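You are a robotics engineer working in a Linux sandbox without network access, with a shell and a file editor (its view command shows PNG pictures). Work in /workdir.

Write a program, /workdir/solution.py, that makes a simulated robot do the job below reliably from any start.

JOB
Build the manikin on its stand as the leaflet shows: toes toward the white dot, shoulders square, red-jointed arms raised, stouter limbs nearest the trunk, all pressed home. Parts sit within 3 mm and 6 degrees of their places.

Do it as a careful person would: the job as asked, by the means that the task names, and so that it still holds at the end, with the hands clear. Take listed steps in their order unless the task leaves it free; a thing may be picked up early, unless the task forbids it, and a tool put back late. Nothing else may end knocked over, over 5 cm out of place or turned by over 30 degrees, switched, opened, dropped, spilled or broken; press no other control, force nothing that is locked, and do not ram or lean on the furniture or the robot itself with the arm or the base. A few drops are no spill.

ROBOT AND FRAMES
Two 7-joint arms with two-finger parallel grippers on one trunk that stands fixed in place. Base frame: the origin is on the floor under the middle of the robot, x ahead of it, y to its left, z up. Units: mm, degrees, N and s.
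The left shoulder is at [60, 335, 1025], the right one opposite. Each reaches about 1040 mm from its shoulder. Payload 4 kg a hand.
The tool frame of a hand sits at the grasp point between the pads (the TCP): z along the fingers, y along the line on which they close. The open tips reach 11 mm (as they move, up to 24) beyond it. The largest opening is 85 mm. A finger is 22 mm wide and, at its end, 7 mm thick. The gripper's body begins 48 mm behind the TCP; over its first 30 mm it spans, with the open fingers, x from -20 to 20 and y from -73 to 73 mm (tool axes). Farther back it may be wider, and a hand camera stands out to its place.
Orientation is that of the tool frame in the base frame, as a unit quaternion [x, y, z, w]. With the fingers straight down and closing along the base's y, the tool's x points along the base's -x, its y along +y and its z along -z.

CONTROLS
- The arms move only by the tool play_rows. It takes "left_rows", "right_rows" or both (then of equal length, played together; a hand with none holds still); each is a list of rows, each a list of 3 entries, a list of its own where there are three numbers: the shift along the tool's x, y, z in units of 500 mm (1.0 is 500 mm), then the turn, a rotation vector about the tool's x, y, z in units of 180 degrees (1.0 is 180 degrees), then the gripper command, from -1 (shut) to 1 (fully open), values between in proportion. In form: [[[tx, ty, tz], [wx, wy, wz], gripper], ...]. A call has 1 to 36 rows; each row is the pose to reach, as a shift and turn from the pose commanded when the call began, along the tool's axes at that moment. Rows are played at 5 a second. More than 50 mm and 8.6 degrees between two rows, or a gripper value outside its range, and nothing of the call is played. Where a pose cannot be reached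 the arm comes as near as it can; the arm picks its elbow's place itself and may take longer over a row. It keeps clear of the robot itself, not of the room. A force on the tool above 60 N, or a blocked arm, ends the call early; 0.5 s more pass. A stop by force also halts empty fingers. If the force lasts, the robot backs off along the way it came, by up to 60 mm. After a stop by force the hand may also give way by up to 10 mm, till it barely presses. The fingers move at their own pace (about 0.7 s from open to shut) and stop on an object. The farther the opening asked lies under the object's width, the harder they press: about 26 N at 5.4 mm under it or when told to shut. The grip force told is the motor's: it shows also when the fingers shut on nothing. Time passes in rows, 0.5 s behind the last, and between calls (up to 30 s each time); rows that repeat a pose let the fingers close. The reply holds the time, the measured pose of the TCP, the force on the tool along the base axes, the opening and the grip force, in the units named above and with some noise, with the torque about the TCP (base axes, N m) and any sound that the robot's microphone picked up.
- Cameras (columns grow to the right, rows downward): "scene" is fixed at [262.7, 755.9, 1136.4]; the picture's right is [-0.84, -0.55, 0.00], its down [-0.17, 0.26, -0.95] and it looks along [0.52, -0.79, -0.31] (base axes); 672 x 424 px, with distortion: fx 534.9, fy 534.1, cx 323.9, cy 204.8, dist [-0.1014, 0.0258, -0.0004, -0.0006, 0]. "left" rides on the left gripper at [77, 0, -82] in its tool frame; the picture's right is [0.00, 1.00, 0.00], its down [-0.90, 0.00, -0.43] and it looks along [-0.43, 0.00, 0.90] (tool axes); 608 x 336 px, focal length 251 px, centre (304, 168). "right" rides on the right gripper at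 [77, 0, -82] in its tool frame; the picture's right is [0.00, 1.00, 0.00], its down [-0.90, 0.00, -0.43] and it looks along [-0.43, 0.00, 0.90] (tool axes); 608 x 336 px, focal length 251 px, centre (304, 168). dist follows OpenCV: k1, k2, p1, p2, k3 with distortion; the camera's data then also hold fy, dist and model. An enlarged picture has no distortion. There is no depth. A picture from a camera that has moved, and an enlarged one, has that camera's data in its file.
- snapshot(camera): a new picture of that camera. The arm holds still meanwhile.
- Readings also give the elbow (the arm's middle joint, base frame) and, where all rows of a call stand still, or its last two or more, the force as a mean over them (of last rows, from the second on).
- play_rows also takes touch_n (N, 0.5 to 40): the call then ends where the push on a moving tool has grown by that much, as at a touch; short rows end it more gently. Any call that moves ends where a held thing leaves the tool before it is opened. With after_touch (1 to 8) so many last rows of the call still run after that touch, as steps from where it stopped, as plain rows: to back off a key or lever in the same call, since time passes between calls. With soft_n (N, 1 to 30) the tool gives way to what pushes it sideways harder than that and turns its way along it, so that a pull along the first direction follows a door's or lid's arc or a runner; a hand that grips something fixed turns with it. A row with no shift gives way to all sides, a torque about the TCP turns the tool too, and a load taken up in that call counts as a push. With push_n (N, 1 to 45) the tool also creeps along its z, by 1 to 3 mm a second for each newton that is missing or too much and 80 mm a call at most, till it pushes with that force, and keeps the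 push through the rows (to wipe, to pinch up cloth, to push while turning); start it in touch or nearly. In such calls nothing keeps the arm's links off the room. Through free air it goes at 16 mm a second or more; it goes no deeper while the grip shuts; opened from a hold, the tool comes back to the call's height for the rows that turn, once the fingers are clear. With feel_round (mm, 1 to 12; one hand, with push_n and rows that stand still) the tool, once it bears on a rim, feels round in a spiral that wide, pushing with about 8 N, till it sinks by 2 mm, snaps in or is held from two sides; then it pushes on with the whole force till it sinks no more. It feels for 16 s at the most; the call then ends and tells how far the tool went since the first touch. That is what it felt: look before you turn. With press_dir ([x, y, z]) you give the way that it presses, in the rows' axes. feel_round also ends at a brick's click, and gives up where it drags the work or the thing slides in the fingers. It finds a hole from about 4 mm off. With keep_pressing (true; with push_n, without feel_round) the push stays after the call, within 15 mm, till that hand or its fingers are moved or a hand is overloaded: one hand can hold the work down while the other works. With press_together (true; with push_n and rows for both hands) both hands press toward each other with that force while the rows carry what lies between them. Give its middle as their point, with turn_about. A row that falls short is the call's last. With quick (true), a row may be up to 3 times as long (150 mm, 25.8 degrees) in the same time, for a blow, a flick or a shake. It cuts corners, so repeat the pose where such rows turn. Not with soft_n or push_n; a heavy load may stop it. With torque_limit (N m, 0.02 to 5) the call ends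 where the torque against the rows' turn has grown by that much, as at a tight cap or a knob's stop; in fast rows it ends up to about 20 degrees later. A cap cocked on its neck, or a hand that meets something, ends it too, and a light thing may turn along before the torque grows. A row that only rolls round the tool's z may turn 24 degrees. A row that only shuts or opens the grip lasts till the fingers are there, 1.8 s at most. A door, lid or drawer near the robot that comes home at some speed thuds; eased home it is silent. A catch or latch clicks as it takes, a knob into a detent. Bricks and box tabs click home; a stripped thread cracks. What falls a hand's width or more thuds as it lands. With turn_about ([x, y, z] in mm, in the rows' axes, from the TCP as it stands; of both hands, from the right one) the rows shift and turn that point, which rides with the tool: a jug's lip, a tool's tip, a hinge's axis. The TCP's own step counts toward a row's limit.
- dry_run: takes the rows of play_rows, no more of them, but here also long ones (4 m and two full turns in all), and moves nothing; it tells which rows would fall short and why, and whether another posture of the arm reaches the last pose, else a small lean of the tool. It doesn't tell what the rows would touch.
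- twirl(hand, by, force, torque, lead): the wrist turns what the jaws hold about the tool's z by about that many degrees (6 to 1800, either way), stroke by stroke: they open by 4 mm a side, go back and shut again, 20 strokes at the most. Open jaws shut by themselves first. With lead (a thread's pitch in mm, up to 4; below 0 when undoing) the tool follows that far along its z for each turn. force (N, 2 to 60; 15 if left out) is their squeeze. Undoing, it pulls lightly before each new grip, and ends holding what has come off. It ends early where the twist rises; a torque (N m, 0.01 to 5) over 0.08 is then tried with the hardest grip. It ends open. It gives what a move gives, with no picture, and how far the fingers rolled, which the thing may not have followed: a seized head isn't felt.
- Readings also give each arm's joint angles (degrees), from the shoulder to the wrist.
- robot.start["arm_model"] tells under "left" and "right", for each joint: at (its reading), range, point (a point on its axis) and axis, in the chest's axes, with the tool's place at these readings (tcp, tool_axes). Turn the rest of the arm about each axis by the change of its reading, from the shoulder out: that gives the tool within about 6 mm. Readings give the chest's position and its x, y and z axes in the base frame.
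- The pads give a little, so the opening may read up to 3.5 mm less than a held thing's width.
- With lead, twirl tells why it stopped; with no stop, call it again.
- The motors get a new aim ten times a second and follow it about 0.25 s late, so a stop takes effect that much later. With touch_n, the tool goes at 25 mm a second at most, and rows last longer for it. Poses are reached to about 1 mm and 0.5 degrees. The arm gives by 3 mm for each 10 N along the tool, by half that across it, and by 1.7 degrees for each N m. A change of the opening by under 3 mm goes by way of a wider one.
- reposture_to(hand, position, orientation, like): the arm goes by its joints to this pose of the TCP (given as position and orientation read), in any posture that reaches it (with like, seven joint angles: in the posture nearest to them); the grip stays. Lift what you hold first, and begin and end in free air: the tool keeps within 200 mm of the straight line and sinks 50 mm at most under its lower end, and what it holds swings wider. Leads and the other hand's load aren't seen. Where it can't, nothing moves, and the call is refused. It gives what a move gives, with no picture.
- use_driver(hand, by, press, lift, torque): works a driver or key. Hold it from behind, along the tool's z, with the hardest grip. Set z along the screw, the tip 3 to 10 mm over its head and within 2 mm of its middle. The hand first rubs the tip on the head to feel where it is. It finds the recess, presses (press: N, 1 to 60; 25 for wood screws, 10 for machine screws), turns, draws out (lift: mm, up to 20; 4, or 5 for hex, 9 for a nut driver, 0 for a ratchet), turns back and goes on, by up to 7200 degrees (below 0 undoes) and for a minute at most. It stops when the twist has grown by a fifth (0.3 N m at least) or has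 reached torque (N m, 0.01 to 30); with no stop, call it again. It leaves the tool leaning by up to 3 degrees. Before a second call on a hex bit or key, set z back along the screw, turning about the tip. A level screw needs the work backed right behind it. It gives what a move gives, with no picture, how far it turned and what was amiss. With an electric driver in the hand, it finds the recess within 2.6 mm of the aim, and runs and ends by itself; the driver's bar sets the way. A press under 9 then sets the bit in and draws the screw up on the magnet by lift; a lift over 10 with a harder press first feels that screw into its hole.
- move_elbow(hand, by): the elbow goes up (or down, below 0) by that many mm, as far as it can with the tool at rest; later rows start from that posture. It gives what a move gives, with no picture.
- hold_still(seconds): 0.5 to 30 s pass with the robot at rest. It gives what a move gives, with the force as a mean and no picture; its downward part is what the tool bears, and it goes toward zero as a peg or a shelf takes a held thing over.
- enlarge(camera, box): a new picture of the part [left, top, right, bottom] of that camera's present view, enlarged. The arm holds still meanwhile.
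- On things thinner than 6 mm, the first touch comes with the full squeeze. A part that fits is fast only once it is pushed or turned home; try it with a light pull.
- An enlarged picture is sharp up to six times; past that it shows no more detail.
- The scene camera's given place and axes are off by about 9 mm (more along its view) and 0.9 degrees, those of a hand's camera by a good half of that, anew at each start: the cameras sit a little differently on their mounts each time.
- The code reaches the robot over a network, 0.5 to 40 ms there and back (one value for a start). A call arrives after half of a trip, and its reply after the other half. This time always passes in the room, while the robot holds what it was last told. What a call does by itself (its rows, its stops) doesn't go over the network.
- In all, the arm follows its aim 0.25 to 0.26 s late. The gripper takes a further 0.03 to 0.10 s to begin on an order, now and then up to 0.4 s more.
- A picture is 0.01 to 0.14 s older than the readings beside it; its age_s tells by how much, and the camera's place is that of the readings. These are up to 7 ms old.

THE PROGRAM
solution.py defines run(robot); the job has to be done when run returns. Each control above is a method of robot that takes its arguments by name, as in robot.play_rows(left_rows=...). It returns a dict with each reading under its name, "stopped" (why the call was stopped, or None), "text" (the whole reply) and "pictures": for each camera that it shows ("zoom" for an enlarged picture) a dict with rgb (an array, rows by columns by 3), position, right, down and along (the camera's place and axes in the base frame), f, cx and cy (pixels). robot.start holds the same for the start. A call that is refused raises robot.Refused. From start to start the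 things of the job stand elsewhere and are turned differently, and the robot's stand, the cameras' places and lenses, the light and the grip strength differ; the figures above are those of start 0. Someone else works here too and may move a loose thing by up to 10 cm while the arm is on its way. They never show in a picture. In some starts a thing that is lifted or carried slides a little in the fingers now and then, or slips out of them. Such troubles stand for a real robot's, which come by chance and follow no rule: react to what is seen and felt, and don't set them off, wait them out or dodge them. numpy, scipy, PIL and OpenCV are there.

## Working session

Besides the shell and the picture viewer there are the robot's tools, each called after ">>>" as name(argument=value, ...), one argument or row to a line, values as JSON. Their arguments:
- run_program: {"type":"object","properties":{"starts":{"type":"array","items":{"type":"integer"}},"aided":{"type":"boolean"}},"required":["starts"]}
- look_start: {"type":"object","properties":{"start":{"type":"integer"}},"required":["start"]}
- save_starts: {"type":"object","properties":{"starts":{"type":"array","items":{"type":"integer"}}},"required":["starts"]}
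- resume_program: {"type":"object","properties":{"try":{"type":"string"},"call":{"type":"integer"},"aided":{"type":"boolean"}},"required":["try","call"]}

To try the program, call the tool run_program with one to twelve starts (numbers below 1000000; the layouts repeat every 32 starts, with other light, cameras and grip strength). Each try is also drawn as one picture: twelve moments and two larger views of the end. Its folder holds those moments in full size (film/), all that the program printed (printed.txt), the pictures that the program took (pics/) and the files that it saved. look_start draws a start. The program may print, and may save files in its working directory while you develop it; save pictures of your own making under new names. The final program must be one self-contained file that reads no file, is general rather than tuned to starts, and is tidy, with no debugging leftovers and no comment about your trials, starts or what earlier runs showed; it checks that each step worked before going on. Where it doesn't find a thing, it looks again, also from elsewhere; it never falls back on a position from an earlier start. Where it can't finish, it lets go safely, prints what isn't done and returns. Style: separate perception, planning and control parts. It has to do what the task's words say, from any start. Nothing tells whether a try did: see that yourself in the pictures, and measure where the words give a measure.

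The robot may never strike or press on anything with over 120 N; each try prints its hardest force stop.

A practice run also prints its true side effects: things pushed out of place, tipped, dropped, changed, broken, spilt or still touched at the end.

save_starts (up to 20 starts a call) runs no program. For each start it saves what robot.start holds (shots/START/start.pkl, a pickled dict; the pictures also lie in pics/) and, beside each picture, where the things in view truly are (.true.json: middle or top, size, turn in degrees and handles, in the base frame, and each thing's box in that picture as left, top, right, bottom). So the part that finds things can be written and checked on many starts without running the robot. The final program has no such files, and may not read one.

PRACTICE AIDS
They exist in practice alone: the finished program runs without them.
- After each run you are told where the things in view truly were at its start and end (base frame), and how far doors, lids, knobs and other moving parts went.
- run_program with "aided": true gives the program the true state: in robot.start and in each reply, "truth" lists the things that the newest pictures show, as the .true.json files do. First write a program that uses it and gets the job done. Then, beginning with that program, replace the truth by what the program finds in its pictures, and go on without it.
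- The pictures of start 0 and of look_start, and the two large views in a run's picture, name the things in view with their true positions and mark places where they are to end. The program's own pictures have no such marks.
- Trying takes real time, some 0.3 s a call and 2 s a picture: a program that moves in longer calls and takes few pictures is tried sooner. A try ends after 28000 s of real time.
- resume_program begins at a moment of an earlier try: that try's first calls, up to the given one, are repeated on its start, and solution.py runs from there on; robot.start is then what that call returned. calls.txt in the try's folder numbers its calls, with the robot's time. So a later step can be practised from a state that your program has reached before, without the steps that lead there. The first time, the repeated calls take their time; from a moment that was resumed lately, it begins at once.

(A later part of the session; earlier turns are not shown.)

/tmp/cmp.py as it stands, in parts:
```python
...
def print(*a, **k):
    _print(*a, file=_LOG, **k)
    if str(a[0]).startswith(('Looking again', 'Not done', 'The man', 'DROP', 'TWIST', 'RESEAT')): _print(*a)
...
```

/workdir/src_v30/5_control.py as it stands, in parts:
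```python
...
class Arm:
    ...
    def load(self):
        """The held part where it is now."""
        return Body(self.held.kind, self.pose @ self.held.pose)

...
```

View /workdir/v/a.png

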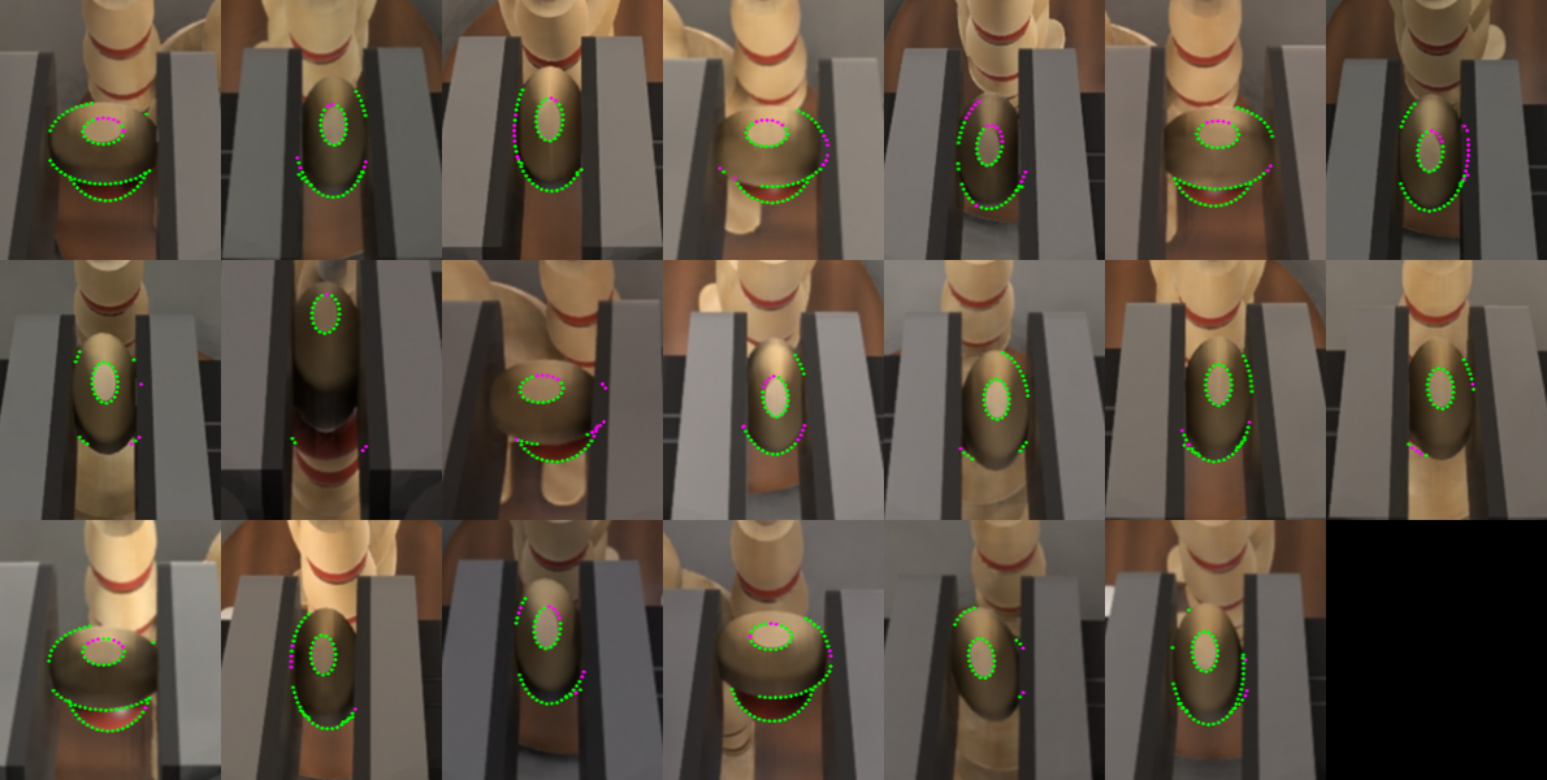

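```bash
cd /workdir; for s in 3 9; do echo == $s; awk '/PLAN hand/{p=1} p' runs/029_start$s/log.txt | grep -v "  id \|see_loose" | cut -c1-170 | head -34; done; for f in runs/029*/log.txt runs/025*/log.txt runs/017*/log.txt; do grep -H "slipped" $f | cut -c6-; done
```

```text
== 3
PLAN hand left at [682. 255. 762.] az 15 0 lean 45 45 w 13.5 cost 0.2 0.8
  fingers left 0 13.0 32.8 [ 0.08  0.05 -0.04] [ 42.  55.  35. 113.  -5. -18. -39.] 598.6
  fit106 see_bearers forearm [-0.6   0.61  0.02 -0.    0.    0.  ] 0.95 [(115, 94)] at [743.97 -27.19 967.92] tilt 0.0
  fit107 see_bearers forearm [ 0.02 -0.87  0.   -0.    0.   -0.  ] 0.95 [(56, 94)] at [743.98 -28.05 967.9 ] tilt 0.0
  fit108 register forearm [-0.65 -0.8   1.47  0.    0.    0.  ] 0.96 [(141, 96)] at [743.33 -28.86 969.37] tilt 0.0
  fit109 see_held hand [ 0.34 -0.1  -0.17 -1.19  0.1   0.33] 1.00 [(51, 100)] at [ 716.47  -27.78 1014.02] tilt 1.0
  above [0.  0.  9.7] [-0.32 -0.06  9.91]
   >> left 615.2 follow  ['heard: snap']
    [-0.12  0.24  0.51] [-0.1  0.5  2.9] 13.0 True
  fingers left 16.5 16.5 0.0 [0.12 0.02 0.11] [ 59.  45.  44.  68. -10.  36. -30.] 618.7
  fit110 see_mounted hand [-0.16  0.25  0.63 -0.12  0.16  0.88] 0.95 [(91, 100), (143, 91)] at [743.79 -27.83 999.52] tilt 0.2
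  DEV hand [-0.22 -0.2   0.63 -0.16 -0.12  0.88]
STATE 531 15
PLAN hand right at [ 662. -252.  762.] az 11 0 lean 45 45 w 13.5 cost 0.2 0.6
  fingers right 0 13.0 32.9 [ 0.08  0.27 -0.06] [ -32.   71.  -60.  119.  141.   54. -106.] 634.0
  fit113 see_bearers forearm [-0.06 -0.7   0.01 -0.    0.    0.  ] 0.92 [(115, 92)] at [743.66 -81.75 967.91] tilt 0.0
  fit114 see_bearers forearm [0.52 0.79 0.   0.   0.   0.  ] 0.92 [(60, 91)] at [744.18 -80.96 967.9 ] tilt 0.0
  fit115 register forearm [-0.56 -0.39  0.34 -0.    0.    0.  ] 0.92 [(144, 92)] at [743.61 -81.36 968.24] tilt 0.0
  fit116 see_held hand [ 2.06 -0.2  -0.29  0.25 -0.55 -0.12] 0.39 [(41, 19), (13, 100)] at [ 714.99  -81.31 1012.28] tilt 0.5
  fit117 see_held hand [-9.63 -0.83 -0.92  1.29  4.85 -0.65] 0.23 [(26, 69), (81, 8)] at [ 728.19  -80.96 1011.71] tilt 5.0
  fit118 see_held hand [-15.49  -1.89  -2.22   5.8   -9.9    6.84] 0.14 [(47, 42), (106, 1)] at [ 730.06  -81.29 1010.67] tilt 11.3
SETBACK the hand is not seen in the fingers
  fit119 <genexpr> stand [-0.79 -0.48  0.   -0.    0.    0.13] 0.99 [(359, 97), (392, 99)] at [743.51 -54.93 757.9 ] tilt 0.0
  fit120 see_mounted foot [-0.43  0.38  0.76 -0.01 -0.    0.08] 0.98 [(61, 96), (82, 98)] at [743.12 -67.04 758.65] tilt 0.0
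  fit121 see_mounted foot [-0.21  0.24  0.75 -0.02 -0.05 -0.32] 0.99 [(84, 100), (60, 98)] at [743.28 -42.23 758.65] tilt 0.1
  fit122 see_mounted shin [ 0.08  0.16 -1.14  0.02  0.06 -0.  ] 0.85 [(48, 85), (59, 84)] at [743.6  -67.26 769.75] tilt 0.1
  fit123 see_mounted shin [ 0.15  0.7  -1.24  0.02  0.13 -0.  ] 0.95 [(62, 96), (48, 93)] at [743.58 -41.72 769.66] tilt 0.1
  fit124 see_mounted thigh [ 0.08  0.08 -0.47  0.04  0.07  0.  ] 0.97 [(45, 100), (61, 95)] at [743.59 -67.33 814.43] tilt 0.1
  fit125 see_mounted thigh [ 0.2   0.67 -0.5  -0.14  0.26 -0.  ] 0.95 [(63, 95), (46, 95)] at [743.58 -41.81 814.4 ] tilt 0.3
  fit126 see_mounted hip block [ 0.13  0.67  0.19  0.02  0.06 -0.12] 0.95 [(84, 90), (82, 100)] at [743.63 -54.25 861.08] tilt 0.1
  fit127 see_mounted waist ball [ 0.02  0.62 -0.07 -0.01 -0.   -0.  ] 0.97 [(61, 96), (56, 98)] at [743.53 -54.31 882.83] tilt 0.0
  fit128 see_mounted chest [ 0.13  0.6   0.48 -0.01  0.04 -0.01] 1.00 [(106, 100), (104, 100)] at [743.63 -54.33 897.38] tilt 0.0
  fit129 see_mounted head [ 0.12  0.52  0.01  0.01  0.07 -0.  ] 0.98 [(31, 100), (25, 96)] at [743.61 -54.4  935.91] tilt 0.1
  fit130 see_mounted upper arm [ 0.13  0.9  -0.02 -0.05  0.2  -0.  ] 0.98 [(80, 96), (64, 100)] at [743.65 -27.54 930.88] tilt 0.2
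== 9
PLAN hand left at [687. 286. 762.] az -2 -32 lean 45 45 w 13.5 cost 0.2 0.6
  fingers left 0 13.5 35.3 [0.2  0.02 0.16] [ 12.  49.   9. 117.   5. -31. -12.] 677.4
   >> left 681.1 follow stopped in row 9 (left hand): the held thing left the tool; the comman []
SETBACK the hand slipped out of the fingers
  fit115 <genexpr> stand [-0.78 -1.03 -0.   -0.    0.    0.07] 0.88 [(436, 97), (324, 75)] at [768.47   7.44 757.13] tilt 0.0
  fit116 see_mounted foot [-0.15  0.2   0.13 -0.05 -0.04 -0.04] 0.98 [(80, 96), (90, 100)] at [761.77  -3.02 757.26] tilt 0.1
  fit117 see_mounted foot [ 0.01  0.07  0.01 -0.01  0.    0.08] 0.99 [(78, 98), (66, 100)] at [775.02  18.16 757.13] tilt 0.0
  fit118 see_mounted shin [ 0.35  0.35 -1.59  0.11  0.13  0.  ] 0.93 [(88, 90), (42, 97)] at [775.31  18.47 768.53] tilt 0.2
  fit119 see_mounted shin [ 0.03  0.5  -1.26  0.12 -0.   -0.  ] 0.93 [(94, 95), (40, 87)] at [761.95  -2.67 768.86] tilt 0.1
  fit120 see_mounted thigh [ 0.45  0.34 -0.41  0.    0.09 -0.  ] 0.96 [(105, 96), (30, 96)] at [775.43  18.43 813.72] tilt 0.1
  fit121 see_mounted thigh [ 0.14  0.14 -0.46  0.03 -0.02 -0.  ] 0.96 [(92, 97), (64, 93)] at [762.07  -3.06 813.67] tilt 0.0
  fit122 see_mounted hip block [ 0.65  0.26 -0.02 -0.06 -0.05 -1.5 ] 0.98 [(91, 97), (86, 97)] at [769.13   7.69 860.1 ] tilt 0.1
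  fit123 see_mounted waist ball [ 0.62  0.11 -0.18  0.   -0.    0.  ] 0.97 [(49, 100), (64, 95)] at [769.09   7.55 881.95] tilt 0.0
  fit124 see_mounted chest [ 0.7   0.05  0.34 -0.09  0.21 -0.48] 0.98 [(176, 97), (118, 99)] at [769.09   7.45 896.46] tilt 0.2
  fit125 see_mounted head [ 0.9   0.18 -0.4  -0.1   0.12  0.  ] 0.92 [(130, 93), (28, 89)] at [769.33   7.58 934.73] tilt 0.2
  fit126 see_mounted upper arm [ 0.73  0.63  0.43  0.09 -0.04 -0.  ] 0.83 [(111, 82)] at [783.06  30.69 930.56] tilt 0.1
  fit127 see_mounted upper arm [ 0.49 -0.08  0.06 -0.09 -0.09 -0.  ] 0.93 [(138, 94), (88, 90)] at [755.13 -15.26 930.19] tilt 0.1
  fit128 see_mounted forearm [ 0. -0.  0.  0.  0. -0.] 0.00 [] at [782.32  30.02 967.13] tilt 0.0
  fit129 see_mounted forearm [0. 0. 0. 0. 0. 0.] 0.00 [] at [754.61 -15.15 967.13] tilt 0.0
STATE 638 14
PLAN hand left at [665. 247. 753.] az -41 -32 lean 49 45 w 13.5 cost 3.2 9.6
  fingers left 0 12.7 34.5 [-0.01 -0.08  0.31] [-44.  71. -55. 112. -21. -17. -82.] 721.1
  fit132 see_bearers forearm [ 0.48  1.11  0.03 -0.    0.   -0.  ] 0.90 [(62, 90)] at [755.09 -14.04 967.16] tilt 0.0
  fit133 see_bearers forearm [ 0.51 -0.29  0.01 -0.    0.    0.  ] 0.93 [(73, 93)] at [755.6  -14.33 967.14] tilt 0.0
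  fit134 register forearm [-0.87 -0.52  0.74 -0.    0.    0.  ] 0.90 [(77, 89)] at [754.73 -14.85 967.87] tilt 0.0
  fit135 see_held hand [ 0.23 -0.17 -1.52 -1.29 -2.    0.68] 0.88 [(45, 80), (95, 91)] at [ 731.11    0.66 1010.64] tilt 2.3
  above [0.  0.  9.7] [0.02 0.23 9.76]
   >> left 743.7 nudge  ['heard: snap']
    [ 0.32 -0.07 -0.24] [-1.  -0.   2.8] 12.7 True
  fingers left 16.2 16.2 0.0 [ 0.08 -0.06  0.18] [  4.  40. -35.  78.  36.  23. -18.] 747.3
  fit136 see_mounted hand [-0.56 -0.37  0.47 -0.14 -0.12  5.61] 0.82 [(106, 75), (110, 88)] at [755.07 -14.73 998.59] tilt 0.2
  DEV hand [ 0.62 -0.24  0.47  0.18 -0.06  5.61]
STATE 672 15
PLAN hand right at [ 665. -259.  762.] az -77 58 lean 45 45 w 8.5 cost 0.2 3.1
029_start5/log.txt:SETBACK the thigh slipped out of the fingers
029_start7/log.txt:SETBACK the forearm slipped out of the fingers
029_start8/log.txt:SETBACK the foot slipped out of the fingers
029_start9/log.txt:SETBACK the chest slipped out of the fingers
029_start9/log.txt:SETBACK the hand slipped out of the fingers
```

```bash
cd /workdir; python - <<'E'
import pickle, numpy as np
np.set_printoptions(precision=1, suppress=True, linewidth=170)
s = pickle.load(open('shots/0/start.pkl','rb'))
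for a in ('left','right'):
    m = s['arm_model'][a]; print(np.array(m['range']).T); print(np.array(m['point'])); print(m['tcp'])
E
grep -h "cannot" runs/034*/log.txt | cut -c1-200 | sed 's/right hand would fall short//; s/left hand would fall short//' | head -24
```

```text
[[-175. -126. -175.    2. -175. -117. -175.]
 [ 175.  126.  175.  145.  175.  117.  175.]]
[[  60.   330.  -128.4]
 [  60.4  335.4    0. ]
 [ 174.7  332.2  176.7]
 [ 285.1  317.6  355.3]
 [ 445.1  191.1  311.7]
 [ 527.9  129.3  288.6]
 [ 527.8  129.1  121.2]]
[527.9, 129.1, -20.9]
[[-175. -126. -175.    2. -175. -117. -175.]
 [ 175.  126.  175.  145.  175.  117.  175.]]
[[  60.  -330.  -128.4]
 [  57.7 -334.9    0. ]
 [ 156.5 -388.2  178.1]
 [ 254.8 -431.1  359.1]
 [ 411.2 -296.7  327.9]
 [ 492.2 -230.7  310.5]
 [ 492.2 -230.5  143.1]]
[492.3, -230.4, 1.0]
  cannot right [ -95.   96. -113.  127.  112.   86.  -49.] 1 : row 1 (row 1: joint 4 at its end (1 is at the shoulder); short by 485.0 mm and 32.0 degrees; another posture o
  cannot right [ -94.   96. -113.  127.  112.   87.  -48.] 1 : row 1 (row 1: joint 4 at its end (1 is at the shoulder); short by 484.0 mm and 31.0 degrees; another posture o
  cannot right [ -94.   96. -114.  127.  112.   87.  -48.] 1 : row 1 (row 1: joint 4 at its end (1 is at the shoulder); short by 485.0 mm and 32.0 degrees; another posture o
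  cannot right [ -95.   96. -113.  127.  112.   86.  -48.] 1 : row 1 (row 1: joint 4 at its end (1 is at the shoulder); short by 484.0 mm and 32.0 degrees; another posture o
  cannot right [ -94.   97. -114.  127.  112.   88.  -48.] 1 : row 1 (row 1: joint 4 at its end (1 is at the shoulder); short by 477.0 mm and 31.0 degrees; another posture o
  cannot right [ -95.   96. -113.  127.  112.   86.  -48.] 1 : row 1 (row 1: joint 4 at its end (1 is at the shoulder); short by 470.0 mm and 30.0 degrees; another posture o
  cannot right [ -95.   96. -112.  127.  111.   85.  -48.] 1 : row 1 (row 1: joint 4 at its end (1 is at the shoulder); short by 480.0 mm and 31.0 degrees; another posture o
  cannot right [ -94.   97. -114.  128.  112.   88.  -48.] 1 : row 1 (row 1: joint 4 at its end (1 is at the shoulder); short by 480.0 mm and 32.0 degrees; another posture o
  cannot right [ -95.   96. -113.  127.  112.   86.  -49.] 1 : row 1 (row 1: joint 4 at its end (1 is at the shoulder); short by 477.0 mm and 31.0 degrees; another posture o
  cannot right [ -95.   95. -112.  128.  112.   86.  -49.] 1 : row 1 (row 1: joint 4 at its end (1 is at the shoulder); short by 483.0 mm and 32.0 degrees; another posture o
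  cannot right [ -95.   96. -114.  128.  112.   87.  -48.] 1 : row 1 (row 1: joint 4 at its end (1 is at the shoulder); short by 484.0 mm and 32.0 degrees; another posture o
  cannot right [-46.  98. -84.  70.  31.  55.  82.] 2 : row 1 (row 1: joint 4 at its end (1 is at the shoulder); short by 21.0 mm and 1.0 degrees; another posture of the arm
  cannot right [-55.  83. -93.  70.  24.  69.  74.] 2 : row 1 (row 1: joint 4 at its end (1 is at the shoulder); short by 13.0 mm and 1.0 degrees; another posture of the arm
  cannot right [-35.  65. -32.  50. -31.  94. 112.] 2 : row 1 (row 1: joint 4 at its end (1 is at the shoulder); short by 21.0 mm and 0.0 degrees; another posture of the arm
  cannot right [-35.  65. -32.  50. -31.  94. 112.] 2 : row 1 (row 1: joint 4 at its end (1 is at the shoulder); short by 21.0 mm and 0.0 degrees; another posture of the arm
  cannot right [-10.  29. -13. 114. -43.  -0.  54.] 2 : row 1 (row 1: joint 4 at its end (1 is at the shoulder); short by 6.0 mm and 2.0 degrees; another posture of the arm 
  cannot right [  6.  32.  13.  89. -35.  26.  40.] 2 : row 1 (row 1: joint 4 at its end (1 is at the shoulder); short by 5.0 mm and 3.0 degrees; another posture of the arm 
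  cannot right [-34.  64. -29.  51. -34.  95. 114.] 2 : row 1 (row 1: joint 4 at its end (1 is at the shoulder); short by 13.0 mm and 0.0 degrees; another posture of the arm
  cannot right [-34.  64. -29.  51. -34.  95. 114.] 2 : row 1 (row 1: joint 4 at its end (1 is at the shoulder); short by 13.0 mm and 0.0 degrees; another posture of the arm
  cannot right [ 22.  81. -50.  35.  14.  42.  55.] 3 : row 1 (row 1: joint 4 at its end (1 is at the shoulder); short by 33.0 mm and 0.0 degrees; another posture of the arm
  cannot right [ 37.  80.  25.  27. 108. -63. -98.] 3 : row 1 (row 1: joint 4 at its end (1 is at the shoulder); short by 78.0 mm and 0.0 degrees; another posture of the arm
```

```bash
cd /workdir; awk '/PLAN hand/{p=1} p' runs/034_start47/log.txt | grep -v "  id \|see_bear\|register" | cut -c1-140 | sed -n '8,62p'; awk '/PLAN hip/{p=1} p' runs/034_start37/log.txt | cut -c1-140 | sed -n '5,40p'
```

```text
  fit113 see_held hand [-1.86 -0.11 -1.09  1.56  1.06  0.17] 0.88 [(25, 88), (70, 88)] at [ 728.11 -103.04 1010.02] tilt 1.7
  above [-0.15  0.2  10.05]
   >> right 672.4 follow stopped in row 6 (right hand): the force on the tool changed by as muc []
     [ 0.65 -0.4   5.55] [-0.6  0.  -0.2] 7.8 0
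     [ 0.65 -1.   -0.05] [-0.6 -0.3  1.6] 7.8 0
     [ 0.65 -1.3  -0.25] [-0.4 -0.2  3.2] 7.8 0
     [ 0.35 -1.4  -0.25] [-0.7 -0.8  5.3] 7.8 0
     [-0.05 -1.3  -0.45] [-0.5 -0.7  7.7] 7.8 0
     [ 0.25 -0.9  -0.65] [-1.  -1.4 10.4] 7.8 0
     unload [-0.5 -0.6  5.4] 7.8 0
     unload [-0.5 -0.6  3.6] 7.8 0
     unload [-0.5 -0.   1.8] 7.8 0
  fingers right 11.3 11.3 0.0 [-0.15 -0.1   0.42] [-12.  49. -38.  60. -12.  54.  63.] 688.2
  fit114 examine hand [ 0.37  0.77  0.45  0.1   0.13 -0.45] 0.88 [(104, 99), (33, 54)] at [738.95 -78.27 998.2 ] tilt 0.2
  DEV hand (26.5, 241) -0.5 True
STATE 588 15
RESEAT hand -0.5 True
  fit115 see_part hand [ 0.56  0.79  0.    0.   -0.   -0.15] 1.00 [(35, 100)] at [739.17 -78.28 998.2 ] tilt 0.0
  fit116 see_part hand [0.21 0.23 0.   0.   0.   1.07] 1.00 [(31, 100)] at [739.38 -78.05 998.2 ] tilt 0.0
  fingers right 0 9.5 41.9 [-0.16 -0.04  0.13] [-13.  48. -38.  62. -13.  51.  65.] 700.6
  above [0.44 0.46 1.13]
   >> right 703.1 nudge  ['heard: snap']
     [ 0.14 -0.34  0.13] [ 0.7 -0.1  1.9] 9.5 1
  fingers right 13.0 13.2 0.0 [-0.16  0.06  0.35] [-13.  49. -38.  62. -13.  52.  65.] 704.4
  fit117 examine hand [ 0.12  0.42  0.95  0.1   0.12 -0.31] 0.95 [(147, 93), (35, 97)] at [738.7  -78.63 998.7 ] tilt 0.2
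  DEV hand (26.5, 241) -0.3 False
STATE 604 15
PLAN hand right at [ 691. -248.  761.] az 86 67 lean 45 45 w 8.5 cost 0.2 2.8
  fit118 see_part hand [-0.14  0.86  0.   -0.   -0.   -0.34] 1.00 [(99, 100)] at [ 691.   -247.14  747.75] tilt 0.0
  fit119 see_part hand [-0.27  0.26 -0.01  0.   -0.   -0.03] 1.00 [(123, 100)] at [ 690.73 -246.88  747.74] tilt 0.0
  fingers right 0 9.1 41.5 [0.02 0.05 0.03] [-30.  74. -41.  61.  -6.  59. 102.] 719.6
  fit123 see_held hand [-0.45  0.03 -1.25  0.09 -0.74 -0.03] 0.80 [(21, 42), (71, 91)] at [ 749.97  -56.48 1011.17] tilt 0.9
  fit124 see_held hand [ 0.19  0.62 -1.79 -0.47 -0.64 -0.05] 0.87 [(22, 72), (71, 91)] at [ 750.13  -57.22 1010.64] tilt 0.8
  above [-0.1  -0.05 10.26]
   >> right 737.3 follow stopped in row 6 (right hand): the force on the tool changed by as muc []
     [ 0.7  -0.35  8.16] [0.6 0.  3.2] 7.9 0
     [0.8  0.15 7.86] [ 0.4 -0.5  3.8] 7.9 0
     [ 0.   -0.05  2.26] [ 0.1 -0.4  1.6] 7.9 0
     [ 0.   -0.05  1.76] [-0.  -0.1  0.3] 7.9 0
     [ 0.2  -0.05  0.66] [ 0.1 -0.6  1.3] 7.9 0
     [-0.1  -0.15  0.06] [ 0.4 -0.4  2.8] 7.9 0
     [ 0.3   0.15 -0.24] [ 0.1 -0.7  4.2] 7.9 0
     [ 1.    0.05 -0.54] [ 0.3 -0.1  6. ] 7.9 0
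     [ 1.    0.25 -0.84] [0.4 0.5 7.7] 7.9 0
     [ 1.    1.05 -1.24] [0.7 0.3 9.5] 7.9 0
     [ 0.7   0.85 -1.54] [ 0.8  0.5 12.8] 7.9 0
     unload [0.2 0.  9. ] 7.9 0
     unload [0.2 0.2 4.6] 7.9 0
     unload [ 0.1 -0.3  2.8] 7.9 0
     unload [ 0.2 -0.5  1.6] 7.9 0
  fingers right 11.4 11.1 0.0 [ 0.   -0.16  0.08] [ -6.  51. -36.  56. -11.  51.  61.] 759.5
  fit125 examine hand [-0.29 -0.41  1.08 -0.04  0.19 -0.57] 0.97 [(143, 95), (89, 100)] at [759.64 -29.76 998.82] tilt 0.2
  DEV hand (-26.5, 241) -0.6 True
STATE 650 16
RESEAT hand -0.6 True
  fit46 see_bearers thigh [-0.73  0.59  0.07  0.    0.    0.  ] 0.89 [(312, 89)] at [761.96 -13.17 815.31] tilt 0.0
  fit47 see_bearers thigh [ 0.75 -0.11  0.02 -0.    0.   -0.  ] 0.97 [(137, 97)] at [762.71 -13.29 815.26] tilt 0.0
  fit48 register thigh [-1.23 -1.18  1.17  0.    0.    0.  ] 0.91 [(163, 90)] at [761.48 -14.47 816.41] tilt 0.0
  fit49 see_held hip block [-0.57 -0.33  1.66 -0.28 -0.24 -0.17] 0.98 [(126, 97)] at [732.68 -11.18 885.17] tilt 0.4
  above [ 0.3   0.06 17.22]
     [ 0.4  -0.14  2.22] [-0.8  0.5  5. ] 41.0 0
     [ 0.6  -0.24  2.12] [-0.8  0.6  7.6] 41.0 0
     [ 0.5  -0.14  2.12] [-1.   0.8 10.4] 41.0 0
     unload [0.2 0.2 5.8] 41.0 0
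     unload [ 0.5 -0.1  2.9] 41.0 0
     unload [0.4 0.1 2.6] 41.0 0
     unload [-0.2 -0.1  1.5] 41.0 0
  fingers left 44.5 45.0 0.1 [-0.08 -0.07  0.24] [  22.   66.  -47.   58.   92.   73. -100.] 334.2
  fit50 examine hip block [-0.21  0.25 -0.33  0.    0.27 -2.05] 0.74 [(144, 73), (121, 73)] at [758.04  -1.34 860.9 ] tilt 0.3
  DEV hip block (0, 103) -2.1 True
STATE 285 7
RESEAT hip block -2.1 True
  fit51 see_part hip block [-0.26 -0.45  0.02 -0.    0.    1.82] 0.91 [(149, 91)] at [758.04  -2.04 861.26] tilt 0.0
  fit52 see_part hip block [ 0.15  0.08  0.05 -0.    0.    0.16] 0.94 [(146, 93)] at [758.18  -1.96 861.31] tilt 0.0
  fingers right 0 40.5 33.8 [0.25 0.12 0.49] [ 14.  50. -24.  83.  86.  20. -78.] 350.8
  above [ 0.06 -0.04  0.28]
     [-0.24  0.06  0.18] [0.1 0.2 2.5] 40.5 0
     [0.16 0.16 0.08] [ 0.  -0.3  3.5] 40.5 0
     [ 0.06 -0.54 -0.02] [0.2 0.6 4.3] 40.5 0
     [ 0.46 -0.44 -0.02] [-0.7 -0.   7.5] 40.5 0
     unload [0.3 0.2 2.5] 40.5 0
  fingers right 44.0 43.6 0.0 [ 0.03 -0.09  0.41] [ 13.  50. -24.  84.  85.  19. -78.] 359.9
  fit53 examine hip block [-0.63 -0.42  0.69 -0.02  0.24  0.49] 0.98 [(167, 99), (148, 95)] at [757.63  -2.01 861.93] tilt 0.2
  DEV hip block (0, 103) 0.5 False
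STATE 307 7
PLAN waist ball left at [698. 320. 756.] az -0 -39 lean 45 45 w 22.7 cost 1.8 2.3
  fit54 see_part waist ball [ 0.25  0.3   0.05  0.    0.   -0.  ] 0.99 [(147, 98)] at [698.07 320.06 749.33] tilt 0.0
  fit55 see_part waist ball [ 0.38  0.03  0.06 -0.    0.    0.  ] 0.96 [(156, 96)] at [698.46 320.08 749.39] tilt 0.0
  fingers left 0 22.9 34.4 [-0.11 -0.07  0.05] [ -33.   67.  -54.  113.  139.   49. -110.] 374.7
  fit56 see_bearers hip block [-0.89 -0.06  0.01  0.    0.    0.  ] 0.96 [(118, 95)] at [757.41  -1.65 861.24] tilt 0.0
  fit57 see_bearers hip block [ 1.   -0.8   0.03 -0.    0.   -0.  ] 0.98 [(95, 97)] at [758.42  -2.44 861.27] tilt 0.0
```

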